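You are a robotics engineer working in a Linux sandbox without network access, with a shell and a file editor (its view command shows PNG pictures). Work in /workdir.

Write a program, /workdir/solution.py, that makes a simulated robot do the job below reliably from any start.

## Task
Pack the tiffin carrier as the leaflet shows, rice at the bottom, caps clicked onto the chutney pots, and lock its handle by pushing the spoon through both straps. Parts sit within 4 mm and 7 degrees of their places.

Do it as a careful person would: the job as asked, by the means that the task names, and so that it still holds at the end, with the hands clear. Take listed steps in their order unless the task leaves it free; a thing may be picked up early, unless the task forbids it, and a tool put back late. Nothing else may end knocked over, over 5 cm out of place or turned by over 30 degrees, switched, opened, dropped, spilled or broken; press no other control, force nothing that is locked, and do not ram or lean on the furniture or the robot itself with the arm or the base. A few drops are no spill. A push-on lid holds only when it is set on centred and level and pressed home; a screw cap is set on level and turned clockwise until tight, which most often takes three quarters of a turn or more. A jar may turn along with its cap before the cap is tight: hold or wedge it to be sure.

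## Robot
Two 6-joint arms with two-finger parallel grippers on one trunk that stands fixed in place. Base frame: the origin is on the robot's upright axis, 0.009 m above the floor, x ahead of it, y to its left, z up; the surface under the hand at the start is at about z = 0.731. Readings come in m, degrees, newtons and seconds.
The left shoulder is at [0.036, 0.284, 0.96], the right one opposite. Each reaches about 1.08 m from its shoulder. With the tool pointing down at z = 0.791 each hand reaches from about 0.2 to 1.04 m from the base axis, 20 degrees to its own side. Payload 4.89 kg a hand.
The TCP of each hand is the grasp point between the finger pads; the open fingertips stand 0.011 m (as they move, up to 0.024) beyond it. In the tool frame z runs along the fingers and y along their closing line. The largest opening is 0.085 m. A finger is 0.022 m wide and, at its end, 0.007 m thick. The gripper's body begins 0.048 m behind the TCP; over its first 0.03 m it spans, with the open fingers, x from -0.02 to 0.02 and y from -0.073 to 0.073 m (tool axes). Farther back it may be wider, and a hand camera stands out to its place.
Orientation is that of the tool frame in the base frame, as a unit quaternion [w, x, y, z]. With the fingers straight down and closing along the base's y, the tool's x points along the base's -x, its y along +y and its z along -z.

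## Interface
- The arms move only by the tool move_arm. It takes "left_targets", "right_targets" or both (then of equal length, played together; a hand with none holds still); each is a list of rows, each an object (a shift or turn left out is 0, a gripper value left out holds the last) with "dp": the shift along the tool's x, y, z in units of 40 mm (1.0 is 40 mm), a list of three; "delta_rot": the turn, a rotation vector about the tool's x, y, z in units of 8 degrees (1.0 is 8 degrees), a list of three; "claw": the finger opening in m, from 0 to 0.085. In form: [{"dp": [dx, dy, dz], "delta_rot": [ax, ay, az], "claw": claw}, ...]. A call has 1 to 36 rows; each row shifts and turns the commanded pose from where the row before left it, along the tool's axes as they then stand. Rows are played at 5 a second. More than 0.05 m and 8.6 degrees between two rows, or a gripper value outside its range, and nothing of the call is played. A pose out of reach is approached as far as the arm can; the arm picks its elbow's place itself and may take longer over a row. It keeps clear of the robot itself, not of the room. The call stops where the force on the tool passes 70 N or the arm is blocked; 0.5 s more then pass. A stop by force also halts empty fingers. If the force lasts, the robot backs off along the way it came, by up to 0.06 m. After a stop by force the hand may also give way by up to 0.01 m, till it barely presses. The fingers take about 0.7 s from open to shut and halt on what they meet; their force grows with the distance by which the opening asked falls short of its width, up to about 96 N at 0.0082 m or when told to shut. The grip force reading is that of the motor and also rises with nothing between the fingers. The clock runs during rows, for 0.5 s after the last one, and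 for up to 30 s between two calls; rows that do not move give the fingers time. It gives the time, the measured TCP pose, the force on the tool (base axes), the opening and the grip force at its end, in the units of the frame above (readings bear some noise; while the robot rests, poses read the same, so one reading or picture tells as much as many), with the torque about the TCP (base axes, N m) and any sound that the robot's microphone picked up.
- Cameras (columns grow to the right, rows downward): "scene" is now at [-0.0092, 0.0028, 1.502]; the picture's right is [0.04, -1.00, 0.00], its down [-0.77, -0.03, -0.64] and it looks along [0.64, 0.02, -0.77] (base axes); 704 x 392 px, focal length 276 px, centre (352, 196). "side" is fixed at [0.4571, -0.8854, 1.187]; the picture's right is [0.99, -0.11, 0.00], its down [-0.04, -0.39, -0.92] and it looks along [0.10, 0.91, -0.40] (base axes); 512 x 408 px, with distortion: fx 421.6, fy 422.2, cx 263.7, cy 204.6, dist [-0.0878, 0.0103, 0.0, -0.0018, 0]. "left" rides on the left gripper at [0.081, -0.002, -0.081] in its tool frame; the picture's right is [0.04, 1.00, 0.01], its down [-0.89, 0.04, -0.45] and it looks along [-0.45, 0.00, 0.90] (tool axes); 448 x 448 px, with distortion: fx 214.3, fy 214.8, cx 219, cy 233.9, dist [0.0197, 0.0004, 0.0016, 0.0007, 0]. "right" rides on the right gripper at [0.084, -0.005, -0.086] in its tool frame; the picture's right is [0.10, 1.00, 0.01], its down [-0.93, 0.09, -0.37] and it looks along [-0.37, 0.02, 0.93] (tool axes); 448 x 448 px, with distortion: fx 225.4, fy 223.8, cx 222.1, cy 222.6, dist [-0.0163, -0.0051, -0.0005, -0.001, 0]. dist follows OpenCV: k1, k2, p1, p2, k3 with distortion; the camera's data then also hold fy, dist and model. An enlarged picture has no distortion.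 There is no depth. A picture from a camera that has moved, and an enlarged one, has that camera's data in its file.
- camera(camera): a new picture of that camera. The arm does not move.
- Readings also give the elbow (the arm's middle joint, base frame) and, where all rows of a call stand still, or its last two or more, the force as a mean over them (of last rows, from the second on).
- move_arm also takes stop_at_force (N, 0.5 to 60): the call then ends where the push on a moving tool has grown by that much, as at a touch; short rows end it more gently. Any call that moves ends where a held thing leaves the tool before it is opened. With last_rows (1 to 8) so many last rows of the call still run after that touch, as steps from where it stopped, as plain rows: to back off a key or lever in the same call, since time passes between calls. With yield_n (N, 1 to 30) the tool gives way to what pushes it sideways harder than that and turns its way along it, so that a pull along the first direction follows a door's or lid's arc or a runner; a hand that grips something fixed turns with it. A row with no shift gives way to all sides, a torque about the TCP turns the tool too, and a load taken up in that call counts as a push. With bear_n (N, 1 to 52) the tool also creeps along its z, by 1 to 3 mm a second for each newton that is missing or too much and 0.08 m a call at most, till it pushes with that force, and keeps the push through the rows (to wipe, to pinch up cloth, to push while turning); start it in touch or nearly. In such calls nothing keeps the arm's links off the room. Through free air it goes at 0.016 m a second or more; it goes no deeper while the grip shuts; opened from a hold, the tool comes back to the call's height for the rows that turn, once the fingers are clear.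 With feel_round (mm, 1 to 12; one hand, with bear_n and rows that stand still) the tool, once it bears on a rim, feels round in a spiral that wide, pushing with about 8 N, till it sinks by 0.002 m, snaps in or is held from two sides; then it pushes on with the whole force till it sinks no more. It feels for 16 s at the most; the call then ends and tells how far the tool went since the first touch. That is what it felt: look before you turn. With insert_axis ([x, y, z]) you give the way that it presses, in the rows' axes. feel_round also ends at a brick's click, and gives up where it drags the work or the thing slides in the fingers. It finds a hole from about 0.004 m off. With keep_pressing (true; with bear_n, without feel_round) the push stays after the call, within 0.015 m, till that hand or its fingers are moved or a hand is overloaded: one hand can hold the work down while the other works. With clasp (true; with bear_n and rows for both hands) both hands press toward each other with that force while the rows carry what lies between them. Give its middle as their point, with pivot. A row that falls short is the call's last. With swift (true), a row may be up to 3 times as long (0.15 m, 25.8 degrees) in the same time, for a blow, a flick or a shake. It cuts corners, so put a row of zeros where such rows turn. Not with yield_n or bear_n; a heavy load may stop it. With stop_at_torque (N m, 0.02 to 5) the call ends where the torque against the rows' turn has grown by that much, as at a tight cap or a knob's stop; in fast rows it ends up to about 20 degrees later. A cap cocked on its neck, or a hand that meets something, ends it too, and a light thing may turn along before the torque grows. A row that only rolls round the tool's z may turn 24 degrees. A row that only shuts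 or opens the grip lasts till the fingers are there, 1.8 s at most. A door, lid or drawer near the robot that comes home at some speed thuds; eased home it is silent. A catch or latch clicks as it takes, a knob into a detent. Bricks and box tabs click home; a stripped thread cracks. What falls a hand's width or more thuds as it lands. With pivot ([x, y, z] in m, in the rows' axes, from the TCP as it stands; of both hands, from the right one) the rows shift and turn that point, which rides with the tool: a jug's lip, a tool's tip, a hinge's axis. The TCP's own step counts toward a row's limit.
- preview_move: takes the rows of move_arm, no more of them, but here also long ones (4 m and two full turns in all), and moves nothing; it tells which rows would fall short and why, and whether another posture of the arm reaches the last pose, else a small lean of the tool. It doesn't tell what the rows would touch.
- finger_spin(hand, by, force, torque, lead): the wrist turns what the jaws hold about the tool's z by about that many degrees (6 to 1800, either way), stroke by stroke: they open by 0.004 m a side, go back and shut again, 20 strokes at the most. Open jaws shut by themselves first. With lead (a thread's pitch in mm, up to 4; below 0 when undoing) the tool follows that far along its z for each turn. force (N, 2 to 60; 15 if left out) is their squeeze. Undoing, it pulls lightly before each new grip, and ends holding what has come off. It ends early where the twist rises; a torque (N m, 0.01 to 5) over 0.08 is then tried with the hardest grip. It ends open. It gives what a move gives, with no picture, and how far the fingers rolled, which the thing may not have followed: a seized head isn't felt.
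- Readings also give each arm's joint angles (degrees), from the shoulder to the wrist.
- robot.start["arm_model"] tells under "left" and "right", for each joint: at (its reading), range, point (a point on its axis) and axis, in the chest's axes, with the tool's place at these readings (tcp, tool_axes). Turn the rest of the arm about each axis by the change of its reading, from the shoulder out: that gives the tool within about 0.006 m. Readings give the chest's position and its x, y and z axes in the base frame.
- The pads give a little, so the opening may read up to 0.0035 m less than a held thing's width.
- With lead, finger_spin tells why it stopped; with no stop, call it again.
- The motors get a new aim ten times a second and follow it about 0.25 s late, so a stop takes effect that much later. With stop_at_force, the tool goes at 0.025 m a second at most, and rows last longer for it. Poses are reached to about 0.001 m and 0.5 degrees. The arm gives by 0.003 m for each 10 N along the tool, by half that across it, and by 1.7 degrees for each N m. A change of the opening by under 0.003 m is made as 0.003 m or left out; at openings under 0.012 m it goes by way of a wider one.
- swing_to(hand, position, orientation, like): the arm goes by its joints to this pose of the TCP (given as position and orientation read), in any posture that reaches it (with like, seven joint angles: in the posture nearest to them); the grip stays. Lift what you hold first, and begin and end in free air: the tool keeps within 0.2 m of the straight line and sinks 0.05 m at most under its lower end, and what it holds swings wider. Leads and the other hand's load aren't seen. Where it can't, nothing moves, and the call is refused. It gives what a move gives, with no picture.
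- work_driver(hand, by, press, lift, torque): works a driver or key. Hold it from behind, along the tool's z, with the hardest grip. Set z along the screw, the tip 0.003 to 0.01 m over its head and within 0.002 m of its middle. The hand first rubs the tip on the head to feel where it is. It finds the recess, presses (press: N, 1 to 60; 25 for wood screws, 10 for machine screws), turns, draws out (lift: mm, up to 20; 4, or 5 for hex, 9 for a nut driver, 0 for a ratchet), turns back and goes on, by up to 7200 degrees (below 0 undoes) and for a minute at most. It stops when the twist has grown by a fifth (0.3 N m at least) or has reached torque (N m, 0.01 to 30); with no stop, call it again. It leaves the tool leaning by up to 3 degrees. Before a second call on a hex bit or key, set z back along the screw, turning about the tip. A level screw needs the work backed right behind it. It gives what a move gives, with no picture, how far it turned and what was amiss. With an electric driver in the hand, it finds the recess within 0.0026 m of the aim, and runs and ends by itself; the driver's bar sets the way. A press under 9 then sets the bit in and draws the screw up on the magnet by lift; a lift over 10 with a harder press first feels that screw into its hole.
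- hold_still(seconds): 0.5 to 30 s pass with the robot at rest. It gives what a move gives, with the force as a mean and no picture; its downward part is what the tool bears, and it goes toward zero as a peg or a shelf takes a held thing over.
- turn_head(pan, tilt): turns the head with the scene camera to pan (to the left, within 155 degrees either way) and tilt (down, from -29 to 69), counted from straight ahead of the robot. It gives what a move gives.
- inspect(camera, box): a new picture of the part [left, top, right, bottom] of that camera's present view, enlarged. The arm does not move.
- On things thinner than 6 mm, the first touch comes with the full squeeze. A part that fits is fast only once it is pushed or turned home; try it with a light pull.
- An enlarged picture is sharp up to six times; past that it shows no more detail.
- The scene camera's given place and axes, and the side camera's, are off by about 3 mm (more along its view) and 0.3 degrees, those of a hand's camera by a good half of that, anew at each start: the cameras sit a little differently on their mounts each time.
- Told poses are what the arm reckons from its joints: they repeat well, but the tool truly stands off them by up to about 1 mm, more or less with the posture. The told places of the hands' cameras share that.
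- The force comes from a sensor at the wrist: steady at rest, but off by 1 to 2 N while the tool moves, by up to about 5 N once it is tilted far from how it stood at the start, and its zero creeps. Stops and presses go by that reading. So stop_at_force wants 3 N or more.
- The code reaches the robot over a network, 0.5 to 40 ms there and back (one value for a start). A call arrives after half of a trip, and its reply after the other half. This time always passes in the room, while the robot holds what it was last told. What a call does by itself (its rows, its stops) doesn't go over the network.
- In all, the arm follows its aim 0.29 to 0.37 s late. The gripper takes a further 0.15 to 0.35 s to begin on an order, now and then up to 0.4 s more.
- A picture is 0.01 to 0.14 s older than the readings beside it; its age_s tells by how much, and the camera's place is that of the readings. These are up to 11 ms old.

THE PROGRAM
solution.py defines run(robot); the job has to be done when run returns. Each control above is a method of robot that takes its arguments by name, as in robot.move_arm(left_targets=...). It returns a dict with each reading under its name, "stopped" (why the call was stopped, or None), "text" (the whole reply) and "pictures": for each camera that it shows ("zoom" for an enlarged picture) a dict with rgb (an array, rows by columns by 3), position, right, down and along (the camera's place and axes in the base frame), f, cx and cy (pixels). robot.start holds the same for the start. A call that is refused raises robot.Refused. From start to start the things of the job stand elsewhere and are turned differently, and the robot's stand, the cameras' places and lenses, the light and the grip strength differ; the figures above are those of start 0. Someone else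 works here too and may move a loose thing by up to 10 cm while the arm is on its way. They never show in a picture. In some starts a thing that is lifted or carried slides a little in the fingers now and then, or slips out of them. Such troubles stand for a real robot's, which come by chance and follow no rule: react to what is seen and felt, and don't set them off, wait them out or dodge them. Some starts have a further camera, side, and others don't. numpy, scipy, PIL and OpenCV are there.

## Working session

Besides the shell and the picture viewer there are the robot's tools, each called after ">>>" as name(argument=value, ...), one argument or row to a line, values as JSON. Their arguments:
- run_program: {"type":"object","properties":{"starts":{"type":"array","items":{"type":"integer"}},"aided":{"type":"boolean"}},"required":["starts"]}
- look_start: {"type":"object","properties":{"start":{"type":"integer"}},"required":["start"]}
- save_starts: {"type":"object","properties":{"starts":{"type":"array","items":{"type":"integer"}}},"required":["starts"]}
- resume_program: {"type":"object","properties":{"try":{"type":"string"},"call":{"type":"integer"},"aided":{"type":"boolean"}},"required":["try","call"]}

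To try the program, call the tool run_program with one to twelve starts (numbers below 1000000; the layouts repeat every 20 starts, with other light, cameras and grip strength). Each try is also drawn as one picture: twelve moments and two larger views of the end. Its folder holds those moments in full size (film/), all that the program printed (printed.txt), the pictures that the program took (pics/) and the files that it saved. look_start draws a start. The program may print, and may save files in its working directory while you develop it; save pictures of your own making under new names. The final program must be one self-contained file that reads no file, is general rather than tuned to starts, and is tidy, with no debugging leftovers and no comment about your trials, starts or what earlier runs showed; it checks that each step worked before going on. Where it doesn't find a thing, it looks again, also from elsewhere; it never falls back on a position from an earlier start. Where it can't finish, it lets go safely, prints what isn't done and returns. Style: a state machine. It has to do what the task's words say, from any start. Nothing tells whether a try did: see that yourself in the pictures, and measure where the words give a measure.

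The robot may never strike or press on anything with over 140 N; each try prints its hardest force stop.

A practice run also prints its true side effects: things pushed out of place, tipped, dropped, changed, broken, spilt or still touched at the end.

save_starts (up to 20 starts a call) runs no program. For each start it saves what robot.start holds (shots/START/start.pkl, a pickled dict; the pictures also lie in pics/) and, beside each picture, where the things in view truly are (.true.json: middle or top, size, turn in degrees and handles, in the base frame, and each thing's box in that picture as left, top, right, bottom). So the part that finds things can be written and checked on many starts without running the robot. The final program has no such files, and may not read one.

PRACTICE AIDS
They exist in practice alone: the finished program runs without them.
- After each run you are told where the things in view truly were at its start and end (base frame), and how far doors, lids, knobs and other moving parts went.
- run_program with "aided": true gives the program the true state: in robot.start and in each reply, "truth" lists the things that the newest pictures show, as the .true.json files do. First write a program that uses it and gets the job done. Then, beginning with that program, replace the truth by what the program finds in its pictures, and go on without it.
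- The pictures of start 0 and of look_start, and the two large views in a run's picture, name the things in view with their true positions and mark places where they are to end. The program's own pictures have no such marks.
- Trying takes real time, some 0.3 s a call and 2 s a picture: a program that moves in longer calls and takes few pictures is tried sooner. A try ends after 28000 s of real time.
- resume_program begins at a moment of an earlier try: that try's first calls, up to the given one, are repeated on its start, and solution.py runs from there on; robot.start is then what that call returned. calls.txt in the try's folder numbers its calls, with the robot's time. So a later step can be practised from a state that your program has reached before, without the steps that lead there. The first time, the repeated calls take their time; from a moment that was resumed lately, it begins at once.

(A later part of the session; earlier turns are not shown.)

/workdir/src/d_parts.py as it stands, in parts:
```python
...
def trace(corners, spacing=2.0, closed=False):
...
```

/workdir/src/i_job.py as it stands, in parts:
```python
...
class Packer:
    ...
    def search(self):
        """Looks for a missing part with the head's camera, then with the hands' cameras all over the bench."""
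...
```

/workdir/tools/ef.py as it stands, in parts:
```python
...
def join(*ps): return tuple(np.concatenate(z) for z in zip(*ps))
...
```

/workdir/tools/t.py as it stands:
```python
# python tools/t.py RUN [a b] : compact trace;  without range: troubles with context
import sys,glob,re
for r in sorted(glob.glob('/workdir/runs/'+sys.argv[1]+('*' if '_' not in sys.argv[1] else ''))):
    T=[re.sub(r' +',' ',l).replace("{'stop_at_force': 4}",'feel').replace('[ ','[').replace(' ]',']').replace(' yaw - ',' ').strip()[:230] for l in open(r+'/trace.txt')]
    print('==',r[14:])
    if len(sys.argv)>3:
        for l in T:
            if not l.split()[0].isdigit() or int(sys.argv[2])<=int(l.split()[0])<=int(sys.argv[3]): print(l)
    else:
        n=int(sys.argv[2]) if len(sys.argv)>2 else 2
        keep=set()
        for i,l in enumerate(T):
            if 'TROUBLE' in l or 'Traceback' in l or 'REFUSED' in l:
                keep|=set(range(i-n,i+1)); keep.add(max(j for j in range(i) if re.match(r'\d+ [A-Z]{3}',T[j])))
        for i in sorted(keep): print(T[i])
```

>>> run_program(
  starts=[40,41,42,45,46,47,48,49,63,64,62,69],
  aided=true,
)

```text
start 40: the program ran to its end; ended at 1132 s after 627 calls; force stops 0; side effects: none; picture: runs/032_start40/film.png
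truly, at the start (base frame, m): lemon rice tin middle [0.543, 0.198, 0.765], turned 90.0 degrees; quartered tiffin tin middle [0.547, -0.186, 0.765], turned 28.0 degrees; green lined tiffin tin middle [0.72, 0.208, 0.765], turned 128.0 degrees; small idli middle [0.508, -0.338, 0.753], turned -135.0 degrees; small idli middle [0.495, 0.426, 0.742], turned -145.0 degrees; small idli middle [0.628, 0.366, 0.753], turned -174.0 degrees; small idli middle [0.8, 0.386, 0.742], turned 47.0 degrees; chutney pot middle [0.681, 0.393, 0.756], turned 78.0 degrees; laddu middle [0.62, 0.147, 0.758], turned 24.0 degrees; chutney pot middle [0.681, -0.282, 0.756], turned -163.0 degrees; laddu middle [0.646, -0.072, 0.758], turned -7.0 degrees; tiffin lid middle [0.711, -0.173, 0.751], turned -32.0 degrees; tiffin carrier handle middle [0.578, 0.012, 0.77], turned -68.0 degrees; long locking spoon middle [0.511, 0.02, 0.755], turned -88.0 degrees; blue pot cap middle [0.616, -0.292, 0.748], turned 21.0 degrees; blue pot cap middle [0.802, -0.325, 0.744], turned -16.0 degrees
truly, at the end (base frame, m): lemon rice tin middle [0.697, 0.031, 0.769], turned 93.0 degrees; quartered tiffin tin middle [0.697, 0.031, 0.812], turned 92.0 degrees; green lined tiffin tin middle [0.697, 0.03, 0.855], turned 92.0 degrees; small idli middle [0.669, 0.056, 0.804], turned 165.0 degrees; small idli middle [0.723, 0.059, 0.804], turned -175.0 degrees; small idli middle [0.724, 0.008, 0.804], turned -82.0 degrees; small idli middle [0.672, 0.003, 0.804], turned 93.0 degrees; chutney pot middle [0.666, 0.028, 0.849], turned 141.0 degrees; laddu middle [0.699, -0.01, 0.852], turned 12.0 degrees; chutney pot middle [0.728, 0.031, 0.849], turned -101.0 degrees; laddu middle [0.697, 0.069, 0.852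], turned 72.0 degrees; tiffin lid middle [0.698, 0.031, 0.883], turned -14.0 degrees; tiffin carrier handle middle [0.696, 0.03, 0.92], turned 93.0 degrees; long locking spoon middle [0.697, 0.013, 0.898], turned -87.0 degrees; blue pot cap middle [0.728, 0.031, 0.862], turned 9.0 degrees; blue pot cap middle [0.666, 0.028, 0.862], turned 19.0 degrees
The tiffin carrier is packed and locked.
real 1019 s, cpu 61 s, calls 628

start 41: the program ran to its end; ended at 1253 s after 708 calls; force stops 0; side effects: none; picture: runs/032_start41/film.png
truly, at the start (base frame, m): lemon rice tin middle [0.649, 0.208, 0.783], turned -71.0 degrees; quartered tiffin tin middle [0.457, 0.22, 0.783], turned -168.0 degrees; green lined tiffin tin middle [0.485, -0.179, 0.783], turned 122.0 degrees; small idli middle [0.61, -0.339, 0.77], turned -23.0 degrees; small idli middle [0.508, 0.427, 0.758], turned -27.0 degrees; small idli middle [0.425, 0.421, 0.758], turned 84.0 degrees; small idli middle [0.656, 0.356, 0.77], turned -153.0 degrees; chutney pot middle [0.426, -0.288, 0.773], turned 44.0 degrees; laddu middle [0.459, 0.322, 0.775], turned 148.0 degrees; chutney pot middle [0.406, 0.328, 0.773], turned -51.0 degrees; laddu middle [0.55, -0.11, 0.775], turned 137.0 degrees; tiffin lid middle [0.648, -0.151, 0.768], turned -67.0 degrees; tiffin carrier handle middle [0.503, 0.027, 0.787], turned 101.0 degrees; long locking spoon middle [0.434, 0.004, 0.772], turned -87.0 degrees; blue pot cap middle [0.526, -0.343, 0.764], turned 69.0 degrees; blue pot cap middle [0.76, -0.3, 0.759], turned 166.0 degrees
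truly, at the end (base frame, m): lemon rice tin middle [0.628, 0.017, 0.787], turned -87.0 degrees; quartered tiffin tin middle [0.629, 0.018, 0.831], turned -87.0 degrees; green lined tiffin tin middle [0.628, 0.019, 0.876], turned 93.0 degrees; small idli middle [0.655, -0.006, 0.823], turned 149.0 degrees; small idli middle [0.6, 0.044, 0.823], turned 21.0 degrees; small idli middle [0.601, -0.01, 0.823], turned 41.0 degrees; small idli middle [0.654, 0.047, 0.823], turned 91.0 degrees; chutney pot middle [0.662, 0.019, 0.87], turned 122.0 degrees; chutney pot middle [0.595, 0.018, 0.87], turned -48.0 degrees; tiffin lid middle [0.628, 0.018, 0.906], turned -49.0 degrees; tiffin carrier handle middle [0.628, 0.016, 0.944], turned 93.0 degrees; long locking spoon middle [0.629, -0.001, 0.921], turned -88.0 degrees; blue pot cap middle [0.662, 0.019, 0.884], turned 78.0 degrees; blue pot cap middle [0.595, 0.018, 0.884], turned 173.0 degrees
pot 2: the left arm was stopped on its way
pot 2: it slipped out of the fingers
pot 2: it isn't where it was last seen
pot 2: the left arm was stopped on its way
The tiffin carrier is packed and locked.
real 1139 s, cpu 76 s, calls 709

start 42: the program ran to its end; ended at 600 s after 412 calls; force stops 0; side effects: none; picture: runs/032_start42/film.png
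truly, at the start (base frame, m): lemon rice tin middle [0.495, 0.153, 0.768], turned 82.0 degrees; quartered tiffin tin middle [0.475, -0.233, 0.768], turned 64.0 degrees; green lined tiffin tin middle [0.668, 0.16, 0.768], turned 144.0 degrees; small idli middle [0.442, 0.345, 0.756], turned -31.0 degrees; small idli middle [0.527, 0.361, 0.75], turned -15.0 degrees; small idli middle [0.635, 0.369, 0.745], turned -146.0 degrees; small idli middle [0.727, 0.318, 0.756], turned 69.0 degrees; chutney pot middle [0.439, -0.348, 0.759], turned 17.0 degrees; laddu middle [0.58, 0.091, 0.761], turned 0.0 degrees; chutney pot middle [0.579, -0.336, 0.759], turned -58.0 degrees; laddu middle [0.573, -0.129, 0.761], turned -75.0 degrees; tiffin lid middle [0.642, -0.212, 0.754], turned -21.0 degrees; tiffin carrier handle middle [0.517, -0.04, 0.772], turned 105.0 degrees; long locking spoon middle [0.45, -0.019, 0.758], turned -93.0 degrees; blue pot cap middle [0.52, -0.345, 0.751], turned 137.0 degrees; blue pot cap middle [0.774, -0.371, 0.739], turned -42.0 degrees
truly, at the end (base frame, m): lemon rice tin middle [0.582, -0.09, 0.774], turned 108.0 degrees; quartered tiffin tin middle [0.476, -0.233, 0.768], turned 64.0 degrees; green lined tiffin tin middle [0.668, 0.16, 0.768], turned 144.0 degrees; small idli middle [0.442, 0.345, 0.756], turned -31.0 degrees; small idli middle [0.527, 0.361, 0.75], turned -14.0 degrees; small idli middle [0.635, 0.369, 0.745], turned -146.0 degrees; small idli middle [0.727, 0.318, 0.756], turned 69.0 degrees; chutney pot middle [0.439, -0.348, 0.759], turned 17.0 degrees; laddu middle [0.58, 0.091, 0.761], turned 0.0 degrees; chutney pot middle [0.579, -0.336, 0.759], turned -58.0 degrees; laddu middle [0.512, -0.151, 0.761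], turned -85.0 degrees; tiffin lid middle [0.642, -0.212, 0.754], turned -21.0 degrees; tiffin carrier handle middle [0.444, -0.025, 0.758], turned 91.0 degrees; long locking spoon middle [0.419, -0.018, 0.747], turned -90.0 degrees; blue pot cap middle [0.52, -0.345, 0.751], turned 137.0 degrees; blue pot cap middle [0.774, -0.371, 0.739], turned -42.0 degrees
rice tin: the frame isn't to be seen in its place
rice tin: it isn't where it was last seen
rice tin: it is nowhere to be seen
rice tin: it is nowhere to be seen
rice tin: it is nowhere to be seen
rice tin: it is nowhere to be seen
rice tin: it is nowhere to be seen
rice tin: it is nowhere to be seen
rice tin: it is nowhere to be seen
rice tin: it is nowhere to be seen
rice tin: it is nowhere to be seen
rice tin: it is nowhere to be seen
Not done: rice tin, quartered tin, idli 1, idli 2, idli 3, idli 4, green tin, pot 1, pot 2, cap 1, cap 2, laddu 1, laddu 2, lid, handle, spoon
real 521 s, cpu 100 s, calls 413

start 45: the program ran to its end; ended at 1185 s after 641 calls; force stops 0; side effects: none; picture: runs/032_start45/film.png
truly, at the start (base frame, m): lemon rice tin middle [0.478, -0.23, 0.771], turned -167.0 degrees; quartered tiffin tin middle [0.69, 0.156, 0.771], turned -160.0 degrees; green lined tiffin tin middle [0.521, 0.187, 0.771], turned 151.0 degrees; small idli middle [0.46, 0.279, 0.758], turned -97.0 degrees; small idli middle [0.582, 0.385, 0.747], turned -87.0 degrees; small idli middle [0.65, 0.372, 0.747], turned 112.0 degrees; small idli middle [0.809, 0.29, 0.747], turned -109.0 degrees; chutney pot middle [0.434, -0.382, 0.761], turned 151.0 degrees; laddu middle [0.582, 0.078, 0.763], turned -25.0 degrees; chutney pot middle [0.593, -0.386, 0.761], turned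 23.0 degrees; laddu middle [0.554, -0.15, 0.763], turned -151.0 degrees; tiffin lid middle [0.639, -0.237, 0.756], turned -1.0 degrees; tiffin carrier handle middle [0.509, -0.052, 0.775], turned 80.0 degrees; long locking spoon middle [0.464, -0.021, 0.761], turned -96.0 degrees; blue pot cap middle [0.5, -0.341, 0.753], turned -93.0 degrees; blue pot cap middle [0.766, -0.412, 0.741], turned -167.0 degrees
truly, at the end (base frame, m): lemon rice tin middle [0.652, -0.036, 0.775], turned -96.0 degrees; quartered tiffin tin middle [0.653, -0.036, 0.819], turned -95.0 degrees; green lined tiffin tin middle [0.653, -0.036, 0.863], turned 84.0 degrees; small idli middle [0.677, -0.064, 0.81], turned -75.0 degrees; small idli middle [0.624, -0.06, 0.81], turned 85.0 degrees; small idli middle [0.681, -0.012, 0.81], turned 76.0 degrees; small idli middle [0.629, -0.007, 0.81], turned -160.0 degrees; chutney pot middle [0.621, -0.033, 0.857], turned -141.0 degrees; laddu middle [0.657, 0.006, 0.86], turned 135.0 degrees; chutney pot middle [0.684, -0.039, 0.857], turned 137.0 degrees; laddu middle [0.649, -0.074, 0.86], turned -68.0 degrees; tiffin lid middle [0.654, -0.035, 0.892], turned 23.0 degrees; tiffin carrier handle middle [0.652, -0.037, 0.929], turned 84.0 degrees; long locking spoon middle [0.65, -0.052, 0.907], turned -96.0 degrees; blue pot cap middle [0.621, -0.033, 0.87], turned -69.0 degrees; blue pot cap middle [0.684, -0.039, 0.87], turned -113.0 degrees
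idli 2: it has moved
The tiffin carrier is packed and locked.
real 1063 s, cpu 65 s, calls 642

start 46: the program ran to its end; ended at 1202 s after 627 calls; force stops 0; side effects: none; picture: runs/032_start46/film.png
truly, at the start (base frame, m): lemon rice tin middle [0.552, -0.161, 0.781], turned 86.0 degrees; quartered tiffin tin middle [0.733, 0.249, 0.781], turned -160.0 degrees; green lined tiffin tin middle [0.558, 0.243, 0.781], turned -35.0 degrees; small idli middle [0.629, 0.436, 0.756], turned 141.0 degrees; small idli middle [0.483, 0.35, 0.768], turned -149.0 degrees; small idli middle [0.787, 0.368, 0.768], turned -2.0 degrees; small idli middle [0.772, 0.43, 0.759], turned 105.0 degrees; chutney pot middle [0.516, -0.282, 0.771], turned 149.0 degrees; laddu middle [0.659, 0.115, 0.773], turned -91.0 degrees; chutney pot middle [0.695, -0.337, 0.771], turned 130.0 degrees; laddu middle [0.621, -0.072, 0.773], turned -172.0 degrees; tiffin lid middle [0.711, -0.177, 0.766], turned 114.0 degrees; tiffin carrier handle middle [0.591, 0.045, 0.785], turned 90.0 degrees; long locking spoon middle [0.516, 0.028, 0.77], turned -88.0 degrees; blue pot cap middle [0.589, -0.282, 0.763], turned 75.0 degrees; blue pot cap middle [0.896, -0.221, 0.751], turned 75.0 degrees
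truly, at the end (base frame, m): lemon rice tin middle [0.711, 0.026, 0.785], turned 90.0 degrees; quartered tiffin tin middle [0.711, 0.026, 0.829], turned -90.0 degrees; green lined tiffin tin middle [0.712, 0.026, 0.873], turned -90.0 degrees; small idli middle [0.737, 0.054, 0.82], turned 109.0 degrees; small idli middle [0.737, 0.001, 0.82], turned -109.0 degrees; small idli middle [0.683, 0.053, 0.82], turned 59.0 degrees; small idli middle [0.684, -0.002, 0.82], turned -119.0 degrees; chutney pot middle [0.744, 0.026, 0.867], turned 104.0 degrees; laddu middle [0.712, -0.013, 0.87], turned -120.0 degrees; chutney pot middle [0.68, 0.026, 0.867], turned -154.0 degrees; laddu middle [0.712, 0.067, 0.87], turned -67.0 degrees; tiffin lid middle [0.712, 0.027, 0.902], turned 129.0 degrees; tiffin carrier handle middle [0.711, 0.026, 0.94], turned 90.0 degrees; long locking spoon middle [0.711, 0.007, 0.917], turned -91.0 degrees; blue pot cap middle [0.68, 0.026, 0.88], turned 75.0 degrees; blue pot cap middle [0.744, 0.026, 0.88], turned 45.0 degrees
The tiffin carrier is packed and locked.
real 1055 s, cpu 62 s, calls 628

start 47: the program ran to its end; ended at 1162 s after 639 calls; force stops 0; side effects: none; picture: runs/032_start47/film.png
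truly, at the start (base frame, m): lemon rice tin middle [0.668, 0.177, 0.772], turned 48.0 degrees; quartered tiffin tin middle [0.538, -0.248, 0.772], turned -88.0 degrees; green lined tiffin tin middle [0.5, 0.172, 0.772], turned 95.0 degrees; small idli middle [0.742, 0.369, 0.758], turned 52.0 degrees; small idli middle [0.607, 0.345, 0.758], turned -39.0 degrees; small idli middle [0.45, 0.336, 0.758], turned -90.0 degrees; small idli middle [0.496, -0.352, 0.758], turned 84.0 degrees; chutney pot middle [0.579, 0.293, 0.761], turned 8.0 degrees; laddu middle [0.584, 0.076, 0.764], turned -22.0 degrees; chutney pot middle [0.708, -0.352, 0.761], turned 81.0 degrees; laddu middle [0.61, -0.113, 0.764], turned 94.0 degrees; tiffin lid middle [0.721, -0.229, 0.756], turned -24.0 degrees; tiffin carrier handle middle [0.534, -0.027, 0.776], turned 109.0 degrees; long locking spoon middle [0.487, -0.035, 0.761], turned -82.0 degrees; blue pot cap middle [0.556, -0.379, 0.753], turned 20.0 degrees; blue pot cap middle [0.876, -0.273, 0.741], turned 13.0 degrees
truly, at the end (base frame, m): lemon rice tin middle [0.681, -0.025, 0.776], turned 92.0 degrees; quartered tiffin tin middle [0.682, -0.024, 0.822], turned -88.0 degrees; green lined tiffin tin middle [0.682, -0.024, 0.867], turned 92.0 degrees; small idli middle [0.709, 0.005, 0.813], turned 38.0 degrees; small idli middle [0.655, -0.055, 0.813], turned 144.0 degrees; small idli middle [0.709, -0.049, 0.813], turned -122.0 degrees; small idli middle [0.652, 0.002, 0.813], turned 56.0 degrees; chutney pot middle [0.649, -0.026, 0.861], turned -80.0 degrees; laddu middle [0.684, -0.066, 0.864], turned -18.0 degrees; chutney pot middle [0.715, -0.023, 0.861], turned 128.0 degrees; laddu middle [0.68, 0.017, 0.864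], turned 152.0 degrees; tiffin lid middle [0.681, -0.025, 0.898], turned -7.0 degrees; tiffin carrier handle middle [0.681, -0.026, 0.937], turned 92.0 degrees; long locking spoon middle [0.681, -0.043, 0.913], turned -88.0 degrees; blue pot cap middle [0.649, -0.026, 0.875], turned 67.0 degrees; blue pot cap middle [0.715, -0.023, 0.875], turned 123.0 degrees
The tiffin carrier is packed and locked.
real 1021 s, cpu 61 s, calls 640

start 48: the program ran to its end; ended at 1149 s after 630 calls; force stops 0; side effects: none; picture: runs/032_start48/film.png
truly, at the start (base frame, m): lemon rice tin middle [0.457, -0.111, 0.78], turned 111.0 degrees; quartered tiffin tin middle [0.419, 0.287, 0.78], turned -82.0 degrees; green lined tiffin tin middle [0.621, 0.332, 0.78], turned 129.0 degrees; small idli middle [0.437, 0.509, 0.756], turned -81.0 degrees; small idli middle [0.5, 0.474, 0.767], turned -115.0 degrees; small idli middle [0.616, 0.511, 0.759], turned -34.0 degrees; small idli middle [0.436, -0.269, 0.767], turned -30.0 degrees; chutney pot middle [0.422, 0.41, 0.77], turned 77.0 degrees; laddu middle [0.554, 0.204, 0.772], turned -47.0 degrees; chutney pot middle [0.625, -0.204, 0.77], turned -133.0 degrees; laddu middle [0.552, 0.009, 0.772], turned -86.0 degrees; tiffin lid middle [0.621, -0.068, 0.765], turned -53.0 degrees; tiffin carrier handle middle [0.471, 0.087, 0.784], turned -83.0 degrees; long locking spoon middle [0.418, 0.096, 0.77], turned -86.0 degrees; blue pot cap middle [0.505, -0.22, 0.762], turned -160.0 degrees; blue pot cap middle [0.69, -0.317, 0.751], turned -21.0 degrees
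truly, at the end (base frame, m): lemon rice tin middle [0.605, 0.114, 0.784], turned 93.0 degrees; quartered tiffin tin middle [0.605, 0.113, 0.827], turned -87.0 degrees; green lined tiffin tin middle [0.604, 0.113, 0.871], turned 93.0 degrees; small idli middle [0.576, 0.139, 0.819], turned 145.0 degrees; small idli middle [0.633, 0.087, 0.819], turned -84.0 degrees; small idli middle [0.579, 0.086, 0.819], turned 98.0 degrees; small idli middle [0.63, 0.142, 0.819], turned -163.0 degrees; chutney pot middle [0.574, 0.111, 0.865], turned 110.0 degrees; laddu middle [0.607, 0.076, 0.867], turned -75.0 degrees; chutney pot middle [0.637, 0.115, 0.865], turned -85.0 degrees; laddu middle [0.602, 0.154, 0.867], turned -82.0 degrees; tiffin lid middle [0.605, 0.112, 0.9], turned -49.0 degrees; tiffin carrier handle middle [0.604, 0.112, 0.936], turned -87.0 degrees; long locking spoon middle [0.605, 0.098, 0.914], turned -87.0 degrees; blue pot cap middle [0.574, 0.111, 0.878], turned -112.0 degrees; blue pot cap middle [0.637, 0.115, 0.878], turned 27.0 degrees
The tiffin carrier is packed and locked.
real 1031 s, cpu 62 s, calls 631

start 49: the program ran to its end; ended at 1251 s after 699 calls; force stops 0; side effects: none; picture: runs/032_start49/film.png
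truly, at the start (base frame, m): lemon rice tin middle [0.668, 0.2, 0.776], turned -122.0 degrees; quartered tiffin tin middle [0.61, -0.234, 0.776], turned 163.0 degrees; green lined tiffin tin middle [0.831, 0.16, 0.776], turned -172.0 degrees; small idli middle [0.639, 0.365, 0.762], turned 137.0 degrees; small idli middle [0.798, 0.281, 0.762], turned 35.0 degrees; small idli middle [0.751, 0.346, 0.762], turned 59.0 degrees; small idli middle [0.578, -0.34, 0.762], turned -49.0 degrees; chutney pot middle [0.88, 0.331, 0.765], turned 35.0 degrees; laddu middle [0.716, 0.071, 0.768], turned -99.0 degrees; chutney pot middle [0.731, -0.396, 0.765], turned -110.0 degrees; laddu middle [0.707, -0.125, 0.768], turned -119.0 degrees; tiffin lid middle [0.802, -0.258, 0.76], turned 147.0 degrees; tiffin carrier handle middle [0.668, 0.032, 0.78], turned -75.0 degrees; long locking spoon middle [0.601, -0.023, 0.765], turned -94.0 degrees; blue pot cap middle [0.643, -0.39, 0.757], turned 178.0 degrees; blue pot cap middle [0.926, -0.359, 0.745], turned 169.0 degrees
truly, at the end (base frame, m): lemon rice tin middle [0.803, -0.042, 0.78], turned -96.0 degrees; quartered tiffin tin middle [0.803, -0.042, 0.826], turned 85.0 degrees; green lined tiffin tin middle [0.803, -0.043, 0.871], turned -95.0 degrees; small idli middle [0.827, -0.074, 0.817], turned 119.0 degrees; small idli middle [0.833, -0.016, 0.817], turned -1.0 degrees; small idli middle [0.778, -0.01, 0.817], turned 99.0 degrees; small idli middle [0.773, -0.067, 0.817], turned 20.0 degrees; chutney pot middle [0.77, -0.041, 0.865], turned 149.0 degrees; laddu middle [0.8, -0.084, 0.868], turned -77.0 degrees; chutney pot middle [0.836, -0.046, 0.865], turned -176.0 degrees; laddu middle [0.807, -0.001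, 0.868], turned -124.0 degrees; tiffin lid middle [0.804, -0.043, 0.902], turned 157.0 degrees; tiffin carrier handle middle [0.803, -0.04, 0.94], turned -95.0 degrees; long locking spoon middle [0.8, -0.058, 0.917], turned -95.0 degrees; blue pot cap middle [0.77, -0.041, 0.879], turned -83.0 degrees; blue pot cap middle [0.836, -0.046, 0.879], turned 148.0 degrees
rice tin: the views of the left camera don't agree
rice tin: the views of the left camera don't agree
The tiffin carrier is packed and locked.
real 1099 s, cpu 73 s, calls 700

start 63: the program ran to its end; ended at 1128 s after 633 calls; force stops 0; side effects: none; picture: runs/032_start63/film.png
truly, at the start (base frame, m): lemon rice tin middle [0.48, 0.201, 0.774], turned -151.0 degrees; quartered tiffin tin middle [0.641, 0.242, 0.774], turned -109.0 degrees; green lined tiffin tin middle [0.511, -0.198, 0.774], turned 35.0 degrees; small idli middle [0.659, -0.3, 0.761], turned 7.0 degrees; small idli middle [0.471, 0.418, 0.749], turned 98.0 degrees; small idli middle [0.584, 0.422, 0.754], turned 77.0 degrees; small idli middle [0.724, 0.389, 0.752], turned 37.0 degrees; chutney pot middle [0.461, -0.324, 0.764], turned 85.0 degrees; laddu middle [0.56, 0.111, 0.766], turned 169.0 degrees; chutney pot middle [0.406, 0.358, 0.764], turned 147.0 degrees; laddu middle [0.397, 0.034, 0.755], turned -111.0 degrees; tiffin lid middle [0.673, -0.174, 0.759], turned 82.0 degrees; tiffin carrier handle middle [0.508, 0.005, 0.778], turned -89.0 degrees; long locking spoon middle [0.462, 0.012, 0.763], turned -87.0 degrees; blue pot cap middle [0.574, -0.293, 0.756], turned 33.0 degrees; blue pot cap middle [0.797, -0.379, 0.744], turned -91.0 degrees
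truly, at the end (base frame, m): lemon rice tin middle [0.645, 0.031, 0.777], turned -84.0 degrees; quartered tiffin tin middle [0.643, 0.03, 0.821], turned -84.0 degrees; green lined tiffin tin middle [0.643, 0.03, 0.864], turned 96.0 degrees; small idli middle [0.67, 0.008, 0.812], turned -3.0 degrees; small idli middle [0.668, 0.059, 0.812], turned 73.0 degrees; small idli middle [0.613, 0.054, 0.812], turned 152.0 degrees; small idli middle [0.621, -0.001, 0.812], turned 88.0 degrees; chutney pot middle [0.675, 0.032, 0.859], turned 31.0 degrees; laddu middle [0.639, 0.069, 0.861], turned -50.0 degrees; chutney pot middle [0.61, 0.026, 0.859], turned -162.0 degrees; laddu middle [0.647, -0.011, 0.861], turned -14.0 degrees; tiffin lid middle [0.644, 0.03, 0.893], turned 103.0 degrees; tiffin carrier handle middle [0.644, 0.031, 0.93], turned -84.0 degrees; long locking spoon middle [0.646, 0.014, 0.908], turned -84.0 degrees; blue pot cap middle [0.61, 0.026, 0.872], turned 69.0 degrees; blue pot cap middle [0.675, 0.032, 0.872], turned -70.0 degrees
The tiffin carrier is packed and locked.
real 1048 s, cpu 60 s, calls 634

start 64: the program ran to its end; ended at 1141 s after 620 calls; force stops 0; side effects: none; picture: runs/032_start64/film.png
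truly, at the start (base frame, m): lemon rice tin middle [0.57, 0.215, 0.777], turned -141.0 degrees; quartered tiffin tin middle [0.521, -0.196, 0.777], turned -20.0 degrees; green lined tiffin tin middle [0.747, 0.207, 0.777], turned -19.0 degrees; small idli middle [0.509, 0.352, 0.764], turned 118.0 degrees; small idli middle [0.636, 0.412, 0.757], turned 74.0 degrees; small idli middle [0.705, 0.381, 0.764], turned -6.0 degrees; small idli middle [0.821, 0.31, 0.764], turned -93.0 degrees; chutney pot middle [0.466, -0.305, 0.767], turned -5.0 degrees; laddu middle [0.584, 0.323, 0.769], turned 13.0 degrees; chutney pot middle [0.626, -0.362, 0.767], turned 163.0 degrees; laddu middle [0.614, -0.069, 0.769], turned -96.0 degrees; tiffin lid middle [0.687, -0.224, 0.762], turned -166.0 degrees; tiffin carrier handle middle [0.566, -0.007, 0.781], turned 74.0 degrees; long locking spoon middle [0.506, 0.026, 0.767], turned -91.0 degrees; blue pot cap middle [0.547, -0.303, 0.759], turned -21.0 degrees; blue pot cap middle [0.706, -0.359, 0.759], turned -122.0 degrees
truly, at the end (base frame, m): lemon rice tin middle [0.698, 0.003, 0.781], turned -96.0 degrees; quartered tiffin tin middle [0.697, 0.003, 0.825], turned 84.0 degrees; green lined tiffin tin middle [0.698, 0.003, 0.869], turned -96.0 degrees; small idli middle [0.72, -0.025, 0.816], turned -17.0 degrees; small idli middle [0.668, -0.019, 0.816], turned -109.0 degrees; small idli middle [0.727, 0.028, 0.816], turned -100.0 degrees; small idli middle [0.673, 0.033, 0.816], turned -53.0 degrees; chutney pot middle [0.731, 0.0, 0.863], turned -41.0 degrees; laddu middle [0.694, -0.038, 0.866], turned -8.0 degrees; chutney pot middle [0.667, 0.007, 0.863], turned -113.0 degrees; laddu middle [0.703, 0.043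, 0.866], turned -10.0 degrees; tiffin lid middle [0.698, 0.004, 0.899], turned -128.0 degrees; tiffin carrier handle middle [0.697, 0.003, 0.936], turned 84.0 degrees; long locking spoon middle [0.696, -0.013, 0.913], turned -96.0 degrees; blue pot cap middle [0.667, 0.007, 0.877], turned 3.0 degrees; blue pot cap middle [0.731, 0.0, 0.877], turned -128.0 degrees
The tiffin carrier is packed and locked.
real 990 s, cpu 59 s, calls 621

start 62: the program ran to its end; ended at 1155 s after 653 calls; force stops 0; side effects: none; picture: runs/032_start62/film.png
truly, at the start (base frame, m): lemon rice tin middle [0.495, 0.153, 0.768], turned 82.0 degrees; quartered tiffin tin middle [0.475, -0.233, 0.768], turned 64.0 degrees; green lined tiffin tin middle [0.668, 0.16, 0.768], turned 144.0 degrees; small idli middle [0.442, 0.345, 0.756], turned -31.0 degrees; small idli middle [0.527, 0.361, 0.75], turned -15.0 degrees; small idli middle [0.635, 0.369, 0.745], turned -146.0 degrees; small idli middle [0.727, 0.318, 0.756], turned 69.0 degrees; chutney pot middle [0.439, -0.348, 0.759], turned 17.0 degrees; laddu middle [0.58, 0.091, 0.761], turned 0.0 degrees; chutney pot middle [0.579, -0.336, 0.759], turned -58.0 degrees; laddu middle [0.573, -0.129, 0.761], turned -75.0 degrees; tiffin lid middle [0.642, -0.212, 0.754], turned -21.0 degrees; tiffin carrier handle middle [0.517, -0.04, 0.772], turned 105.0 degrees; long locking spoon middle [0.45, -0.019, 0.758], turned -93.0 degrees; blue pot cap middle [0.52, -0.345, 0.751], turned 137.0 degrees; blue pot cap middle [0.774, -0.371, 0.739], turned -42.0 degrees
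truly, at the end (base frame, m): lemon rice tin middle [0.633, -0.031, 0.772], turned 87.0 degrees; quartered tiffin tin middle [0.633, -0.031, 0.815], turned 87.0 degrees; green lined tiffin tin middle [0.633, -0.03, 0.858], turned 86.0 degrees; small idli middle [0.661, -0.006, 0.806], turned -64.0 degrees; small idli middle [0.607, -0.056, 0.806], turned 152.0 degrees; small idli middle [0.657, -0.056, 0.806], turned -111.0 degrees; small idli middle [0.608, -0.003, 0.806], turned 155.0 degrees; chutney pot middle [0.603, -0.029, 0.852], turned 0.0 degrees; laddu middle [0.631, -0.071, 0.854], turned -19.0 degrees; chutney pot middle [0.665, -0.033, 0.852], turned -106.0 degrees; laddu middle [0.636, 0.01, 0.854], turned -4.0 degrees; tiffin lid middle [0.634, -0.031, 0.886], turned -10.0 degrees; tiffin carrier handle middle [0.633, -0.031, 0.922], turned 87.0 degrees; long locking spoon middle [0.463, -0.053, 0.748], turned -94.0 degrees; blue pot cap middle [0.603, -0.029, 0.865], turned -61.0 degrees; blue pot cap middle [0.665, -0.033, 0.865], turned -32.0 degrees
green tin: it has turned in the fingers
spoon: the right arm did not get where it was sent
spoon: it isn't where it was last seen
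spoon: no hand can get at it
spoon: no hand can get at it
spoon: no hand can get at it
spoon: no hand can get at it
spoon: no hand can get at it
spoon: no hand can get at it
spoon: no hand can get at it
spoon: no hand can get at it
spoon: no hand can get at it
spoon: no hand can get at it
Not done: spoon
real 1028 s, cpu 73 s, calls 654

start 69: the program ran to its end; ended at 1172 s after 625 calls; force stops 0; side effects: none; picture: runs/032_start69/film.png
truly, at the start (base frame, m): lemon rice tin middle [0.668, 0.2, 0.776], turned -122.0 degrees; quartered tiffin tin middle [0.61, -0.234, 0.776], turned 163.0 degrees; green lined tiffin tin middle [0.831, 0.16, 0.776], turned -172.0 degrees; small idli middle [0.639, 0.365, 0.762], turned 137.0 degrees; small idli middle [0.798, 0.281, 0.762], turned 35.0 degrees; small idli middle [0.751, 0.346, 0.762], turned 59.0 degrees; small idli middle [0.578, -0.34, 0.762], turned -49.0 degrees; chutney pot middle [0.88, 0.331, 0.765], turned 35.0 degrees; laddu middle [0.716, 0.071, 0.768], turned -99.0 degrees; chutney pot middle [0.731, -0.396, 0.765], turned -110.0 degrees; laddu middle [0.707, -0.125, 0.768], turned -119.0 degrees; tiffin lid middle [0.802, -0.258, 0.76], turned 147.0 degrees; tiffin carrier handle middle [0.668, 0.032, 0.78], turned -75.0 degrees; long locking spoon middle [0.601, -0.023, 0.765], turned -94.0 degrees; blue pot cap middle [0.643, -0.39, 0.757], turned 178.0 degrees; blue pot cap middle [0.926, -0.359, 0.745], turned 169.0 degrees
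truly, at the end (base frame, m): lemon rice tin middle [0.802, -0.039, 0.78], turned -95.0 degrees; quartered tiffin tin middle [0.803, -0.038, 0.826], turned 84.0 degrees; green lined tiffin tin middle [0.802, -0.038, 0.871], turned -96.0 degrees; small idli middle [0.826, -0.068, 0.817], turned 120.0 degrees; small idli middle [0.833, -0.012, 0.817], turned -31.0 degrees; small idli middle [0.778, -0.007, 0.817], turned 99.0 degrees; small idli middle [0.771, -0.062, 0.817], turned 5.0 degrees; chutney pot middle [0.769, -0.034, 0.865], turned -121.0 degrees; laddu middle [0.798, -0.08, 0.868], turned 150.0 degrees; chutney pot middle [0.836, -0.041, 0.865], turned -161.0 degrees; laddu middle [0.807, 0.004, 0.868], turned -126.0 degrees; tiffin lid middle [0.803, -0.038, 0.902], turned 155.0 degrees; tiffin carrier handle middle [0.803, -0.042, 0.94], turned -95.0 degrees; long locking spoon middle [0.801, -0.06, 0.917], turned -96.0 degrees; blue pot cap middle [0.769, -0.034, 0.879], turned -68.0 degrees; blue pot cap middle [0.836, -0.041, 0.879], turned 147.0 degrees
The tiffin carrier is packed and locked.
real 1018 s, cpu 59 s, calls 626
```

```bash
cd /workdir
cat tmp/mc.txt; python tools/t.py 032_start42 50 110 | cut -c1-220
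```

```text
21 577 handle [15.32 93.43] yaw 83 0.2s
24 562 handle [37.79 93.38] yaw 62 0.2s
rice tin {'direct': 30}
quartered tin {'direct': 30}
idli {'direct': 60}
green tin {'direct': 30}
pot {'direct': 30}
cap {'direct': 27}
laddu {'direct': 27}
lid {'direct': 27}
handle {'direct': 25, 'none': 2}
== 032_start42
53 #2 remeasure frame q 0.61 [632.3 -29.9 746.7] d [0.3 0.3 0.1] yaw 86.5 tilt 0.0
53 #3 calibrate frame q 0.61 [632.3 -29.9 746.7] d [1.3 3.6 2.4] yaw 86.5 tilt 0.0
55 LOOK rice tin right
60 #4 remeasure rice tin q 0.66 [496.3 153.7 745.8] d [0.3 -0.1 0.1] yaw 82.1 tilt 0.0 | err [1.3 0.7 0.8] yaw 0.1 tilt* 0
60 #5 look rice tin q 0.66 [496.3 153.7 745.8] d [1.3 -0.6 -0.9] yaw 82.1 tilt 0.0 | err [1.3 0.7 0.8] yaw 0.1 tilt* 0
60 #6 remeasure laddu q 0.82 [581.2 91. 744.8] d [0.5 0.2 -1.9] yaw 0.0 tilt 0.0 | err [1.2 -0. -0.2] tilt* 0
60 #7 look laddu q 0.82 [581.2 91. 744.8] d [0.5 -0.8 -1.9] yaw 0.0 tilt 0.0 | err [1.2 -0. -0.2] tilt* 0
60 PLAN rice tin
60 cost 0.12 [435.6 162.1 803.9] yaw -98 pitch -0.0 roll 0.0 way [0. 0. 45.] cpu 0.2
60 TAKE rice tin left
63 #8 take rice tin q 0.90 [496. 153. 745.] d [-0.3 -0.7 -0.8] yaw 81.9 tilt 0.0 | err [1. 0. 0.] yaw -0.1 tilt* 0
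65 l feel [435.6 161.8 803.2] F [0.3, -0.3, 0.2] w 13.2 g 0.1
66 l claw 0.0 [435.5 161.8 803.2] F [-0.1, -0.1, 0.3] w 3.5 g 26.1
67 l {'stop_at_force': 9} [434.8 162.5 827.8] F [-1.1, 0.6, -6.3] w 5.7 g 28.0 TOUCH
68 l {'stop_at_force': 9} [436.2 162. 848.1] F [1.0, -1.0, -7.8] w 7.6 g 28.6
69 #9 measure_load rice tin q 0.23 [497.4 155.3 790.7] d [0.2 1.5 0.5] yaw 82.8 tilt 0.7 | err [12.2 0. 24.7] yaw -0.2 tilt* 23
70 AIM rice tin
74 #10 remeasure frame q 0.18 [632.3 -29.9 746.7] d [-0. -0. 0.] yaw 86.5 tilt 0.0
74 !! TROUBLE the frame isn't to be seen in its place
74 cost 0.07 [571.2 -26. 808.1] yaw -94 pitch 0.1 roll 0.0 way [0. 0. 177.1] cpu 0.2
74 RECOVER rice tin
75 #11 measure_load rice tin q 0.29 [605.4 -93.7 950.2] d [0. -1.8 0.8] yaw 93.9 tilt 0.6 | err [19.3 -3.8 33.2] yaw 6.9 tilt* 32
76 l claw 13.5 [544.1 -88.2 1008.] F [0.5, -0.4, -0.4] w 13.5 g 0.0
76 LOOK rice tin left
81 #12 remeasure lid q 0.75 [641.8 -211.3 745.5] d [-0.3 0.5 0.8] yaw 0.0 tilt 0.0 | err [-0.2 0.7 0.5] tilt* 0
81 #13 look lid q 0.75 [641.8 -211.3 745.5] d [-0.5 0.3 -1.1] yaw 0.0 tilt 0.0 | err [-0.2 0.7 0.5] tilt* 0
81 #14 remeasure rice tin q 0.15 [590.5 -81.5 777.8] d [-0.5 -0.7 -0.9] yaw 39.9 tilt 0.0 | err [8.5 8.5 26.8] yaw -68.1 tilt* 6
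81 #15 look rice tin q 0.23 [596. -82.5 773.9] d [-9.4 9.3 27.2] yaw 39.6 tilt 11.0 | err [9.8 6.3 22.5] yaw -68.4 tilt* 6
81 #16 remeasure spoon q 0.11 [490.8 -50.2 793.9] d [1.3 1. 1.9] yaw -86.7 tilt 0.0 | err [71.8 -32.2 49.9] yaw 3.3 tilt* 1
81 #17 look spoon q 0.22 [486.4 -56.4 792.1] d [30.3 -37.5 45.5] yaw -81.8 tilt 11.8 | err [67.3 -37.8 48.1] yaw 8.2 tilt* 1
81 #18 remeasure handle q 0.16 [519.8 -51.8 734.4] d [0. -0.3 0.5] yaw 98.9 tilt 0.0 | err [75.8 -26.8 3.9] yaw 7.9 tilt* 89
81 #19 look handle q 0.16 [519.8 -51.8 734.4] d [2.4 -12.1 -12.3] yaw 98.9 tilt 0.0 | err [75.8 -26.8 3.9] yaw 7.9 tilt* 89
81 #20 remeasure laddu q 0.77 [511.2 -150.8 744.] d [-0.1 -0.4 -0.6] yaw 0.0 tilt 0.0 | err [-0.8 0.2 -1.] tilt* 0
81 #21 look laddu q 0.77 [511.2 -150.8 744.] d [-0.2 -0.3 -2.7] yaw 0.0 tilt 0.0 | err [-0.8 0.2 -1.] tilt* 0
81 !! TROUBLE it isn't where it was last seen
81 RECOVER rice tin
81 SEARCH rice tin
```

View /workdir/runs/032_start42/film.png

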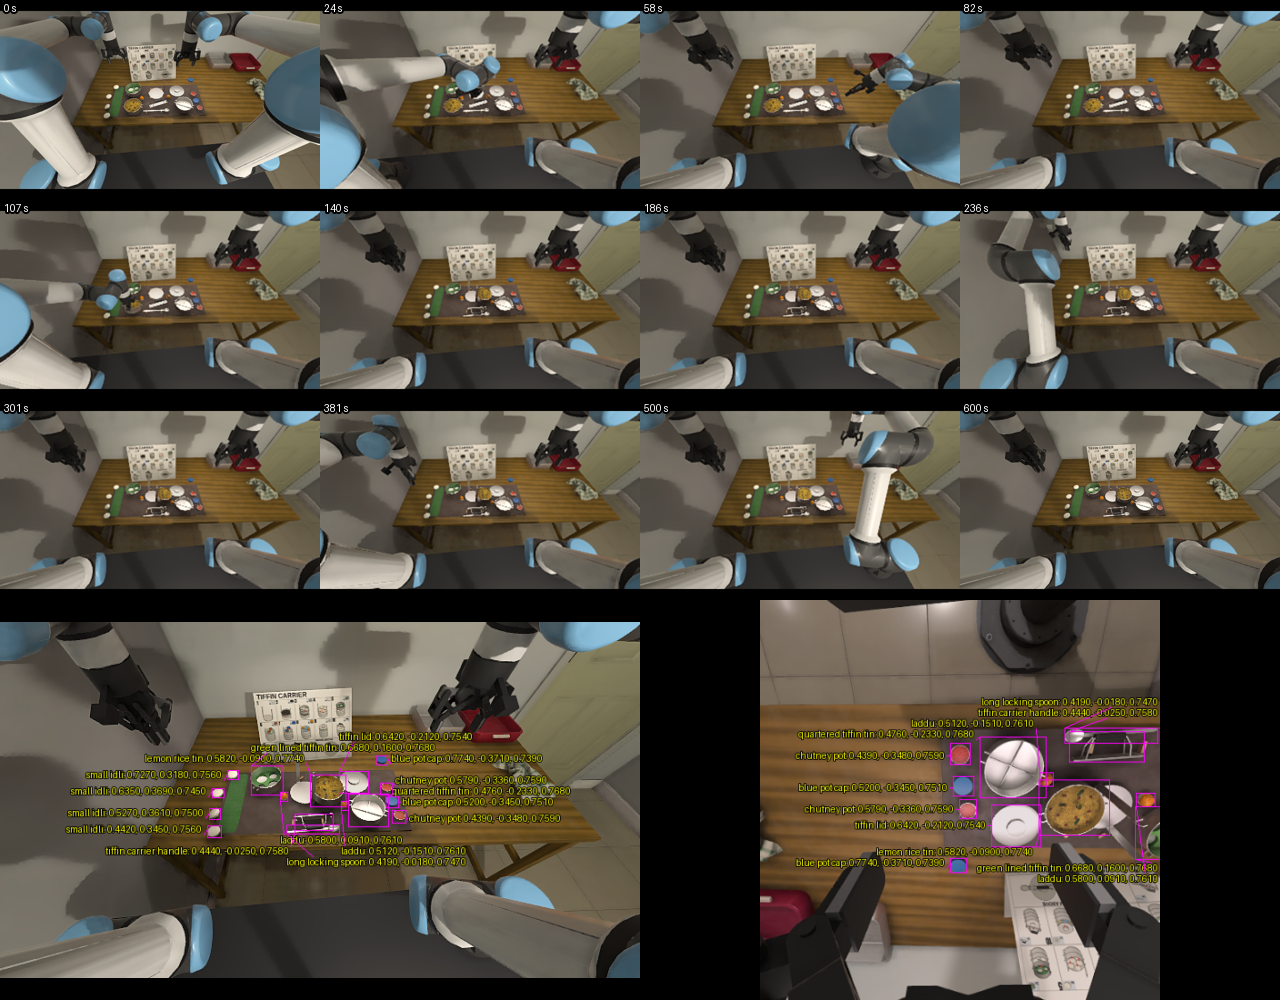

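```bash
cd /workdir && cat > tmp/g5.py <<'E'
import glob,re
for r in sorted(glob.glob('/workdir/runs/0[23][2478]_*')):
    if r.split('/')[-1][:3] not in ('024','027','028','032'): continue
    T=open(r+'/trace.txt').read().split('\n'); out=[]
    for i,l in enumerate(T):
        m=re.search(r'TAKE (rice|quartered|green|spoon)',l)
        if m:
            s=m.group(1)[0]+':'
            for j in range(i+1,min(i+12,len(T))):
                if 'claw 0.0' in T[j]: s+='g'+re.search(r' g (\S+)',T[j]).group(1)[:-2]
                if 'measure_load' in T[j]:
                    w=re.search(r' w (\S+)',T[j-1]); t=re.search(r'tilt\* (\S+)',T[j]); f=re.search(r'F \[.*, (\S+)\]',T[j-1])
                    if m.group(1)!='spoon': s+=' w%s F%s'%(w and w.group(1),f and f.group(1))
                    s+=' t%s'%(t and t.group(1)); break
            out.append(s)
    print(r.split('/')[-1][:3],r.split('start')[1],' | '.join(out[:6]))
E
python tmp/g5.py
```

```text
024 2 r:g86 w3.5 F-6.5 t1 | q:g87 w3.5 F-2.6 t0
024 3 r:g67 w3.6 F-5.3 t1 | q:g67 w3.6 F-2.2 t0 | g:g66 w3.6 F-2.1 t0 | s:g70 t0
024 5 r:g23 w3.8 F-3.6 t2 | q:g23 w3.5 F-2.6 t1 | g:g23 w3.5 F-2.4 t1 | s: t0 | s: t1
024 6 r:g47 w3.5 F-1.6 t0 | q:g46 w3.5 F-2.0 t0
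024 7 r:g91 w4.1 F-7.3 t2 | q:g91 w4.1 F-3.2 t1 | g:g91 w4.1 F-2.9 t0
024 8 r:g72 w3.6 F-4.6 t0 | q:g72 w3.6 F-2.0 t0 | g:g72 w3.6 F-3.6 t0
024 9 r:g28 w4.0 F-2.6 t1
027 0 r:g91 w3.5 F-3.0 t1 | q:g91 w3.5 F-0.7 t0 | g:g91 w3.5 F-1.6 t0 | s:g95 t0
027 1 r:g67 w3.8 F-3.3 t0 | q:g67 w3.8 F-1.5 t0 | g:g66 w3.8 F-1.0 t0 | s: t0
027 2 r:g87 wNone FNone t0 | r:g87 w3.5 F-5.5 t1 | q:g86 w3.5 F-3.3 t0 | q:g86 w3.5 F-2.8 t0 | g:g87 w3.5 F-3.5 t0
027 5 r:g23 w3.8 F-3.9 t2 | q:g23 w3.5 F-2.2 t1 | g:g23 w3.5 F-2.1 t1
027 6 r:g47 w3.5 F-2.1 t0 | q: | q:g47 w3.5 F-2.2 t0 | g:g46 w3.5 F-2.1 t0 | s: t0
027 7 r:g91 w4.1 F-6.9 t2 | q:g91 w4.1 F-3.2 t0 | g: | g:g90 w4.1 F-2.9 t0 | s: t0
027 8 r:g72 w3.6 F-5.0 t0 | q:g72 w3.6 F-2.0 t0 | g:g72 w3.6 F-2.9 t0 | s:g75 t0
027 9 r:g28 w4.0 F-2.5 t1 | q:g28 w4.0 F-1.5 t0 | g:g28 w4.0 F-1.6 t0
028 20 r:g23 w4.0 F-5.1 t1 | q:g23 w3.5 F-1.7 t1 | g:g23 w3.5 F-2.0 t1 | s:g27 t0 | s:g26 t0 | s:g27 t1
028 21 r:g69 w4.2 F-3.2 t0 | q:g69 w4.2 F-1.6 t0 | g:g68 w4.2 F-1.5 t0 | s: t0
028 22 r:g74 w3.6 F-3.5 t0 | q:g74 w3.6 F-2.0 t0 | g:g73 w3.6 F-1.0 t0 | s:g77 t0
028 23 r:g91 w3.6 F-4.8 t1 | q:g90 w3.6 F-2.6 t0 | g:g91 w3.6 F-2.8 t0 | s:g94 t0
028 24 r:g30 w4.1 F-3.6 t2 | q:g30 w3.7 F-0.9 t0 | g:g30 w3.7 F-3.1 t1 | s: t0
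028 25 r:g26 w3.6 F-1.8 t0 | q:g25 w3.6 F-1.6 t0 | g:g25 w3.6 F-2.3 t0 | s: t0
028 26 r:g66 w3.6 F-3.7 t0 | q:g65 w3.6 F-1.1 t0 | g:g65 w3.6 F-2.1 t0 | s: t0 | s: t0
028 27 r:g40 w4.0 F-7.8 t3 | q: | q:g40 w4.0 F-3.1 t0 | g:g40 w4.0 F-3.4 t1 | s: t0
028 28 r:g78 w3.6 F-2.0 t0 | q:g77 w3.6 F-0.5 t0 | g:g77 w3.6 F-0.5 t0 | s:g82 t0
028 29 r:g27 w4.1 F-2.4 t1 | q:g27 w4.1 F-2.1 t0 | g:g27 w4.1 F-1.7 t1
028 43 r:g26 w3.4 F-3.2 t1 | q:g26 w3.4 F-1.6 t0 | g:g26 w3.4 F-2.3 t0 | s:g29 t8 | s:g30 t5 | s:g29 t0
028 44 r:g49 w3.6 F-2.7 t1 | q:g48 w3.6 F-0.6 t0 | g:g48 w3.6 F-0.7 t0 | s: t0
032 40 r:g88 w3.5 F-3.1 t0 | q:g87 w3.5 F-2.0 t0 | g:g88 w3.5 F-1.9 t0 | s:g92 t0
032 41 r:g93 w4.0 F-4.2 t1 | q:g93 w3.6 F-1.8 t0 | g:g92 w3.6 F-1.8 t0 | s: t0
032 42 r:g26 w7.6 F-7.8 t23
032 45 r:g16 w3.9 F-3.0 t2 | q:g16 w3.6 F-2.3 t1 | g:g16 w3.6 F-2.9 t1 | s: t0
032 46 r:g23 w3.9 F-3.7 t2 | q:g23 w3.6 F-1.1 t0 | g:g23 w3.6 F-2.2 t1 | s: t0
032 47 r:g81 w4.1 F-6.5 t1 | q:g80 w4.1 F-2.5 t0 | g:g80 w4.1 F-3.4 t0 | s: t0
032 48 r:g75 w3.7 F-2.8 t0 | q:g75 w3.7 F-1.5 t0 | g:g75 w3.7 F-1.6 t0 | s:g79 t0
032 49 r:g27 w4.0 F-3.6 t2 | q:g26 w4.0 F-1.5 t0 | g:g26 w4.0 F-2.6 t1 | s: t0
032 62 r:g37 w4.0 F-6.4 t1 | q:g37 w3.6 F-3.0 t1 | g:g37 w3.6 F-3.3 t1 | s:g41 t0
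032 63 r:g50 w3.6 F-2.9 t0 | q:g50 w3.6 F-0.6 t0 | g:g49 w3.6 F-0.9 t0 | s: t0
032 64 r:g30 w3.6 F-3.4 t1 | q:g30 w3.6 F-1.2 t0 | g:g30 w3.6 F-2.2 t0 | s: t0
032 69 r:g93 w4.1 F-7.7 t1 | q:g93 w4.1 F-2.7 t0 | g:g93 w4.1 F-3.4 t0 | s: t0
```

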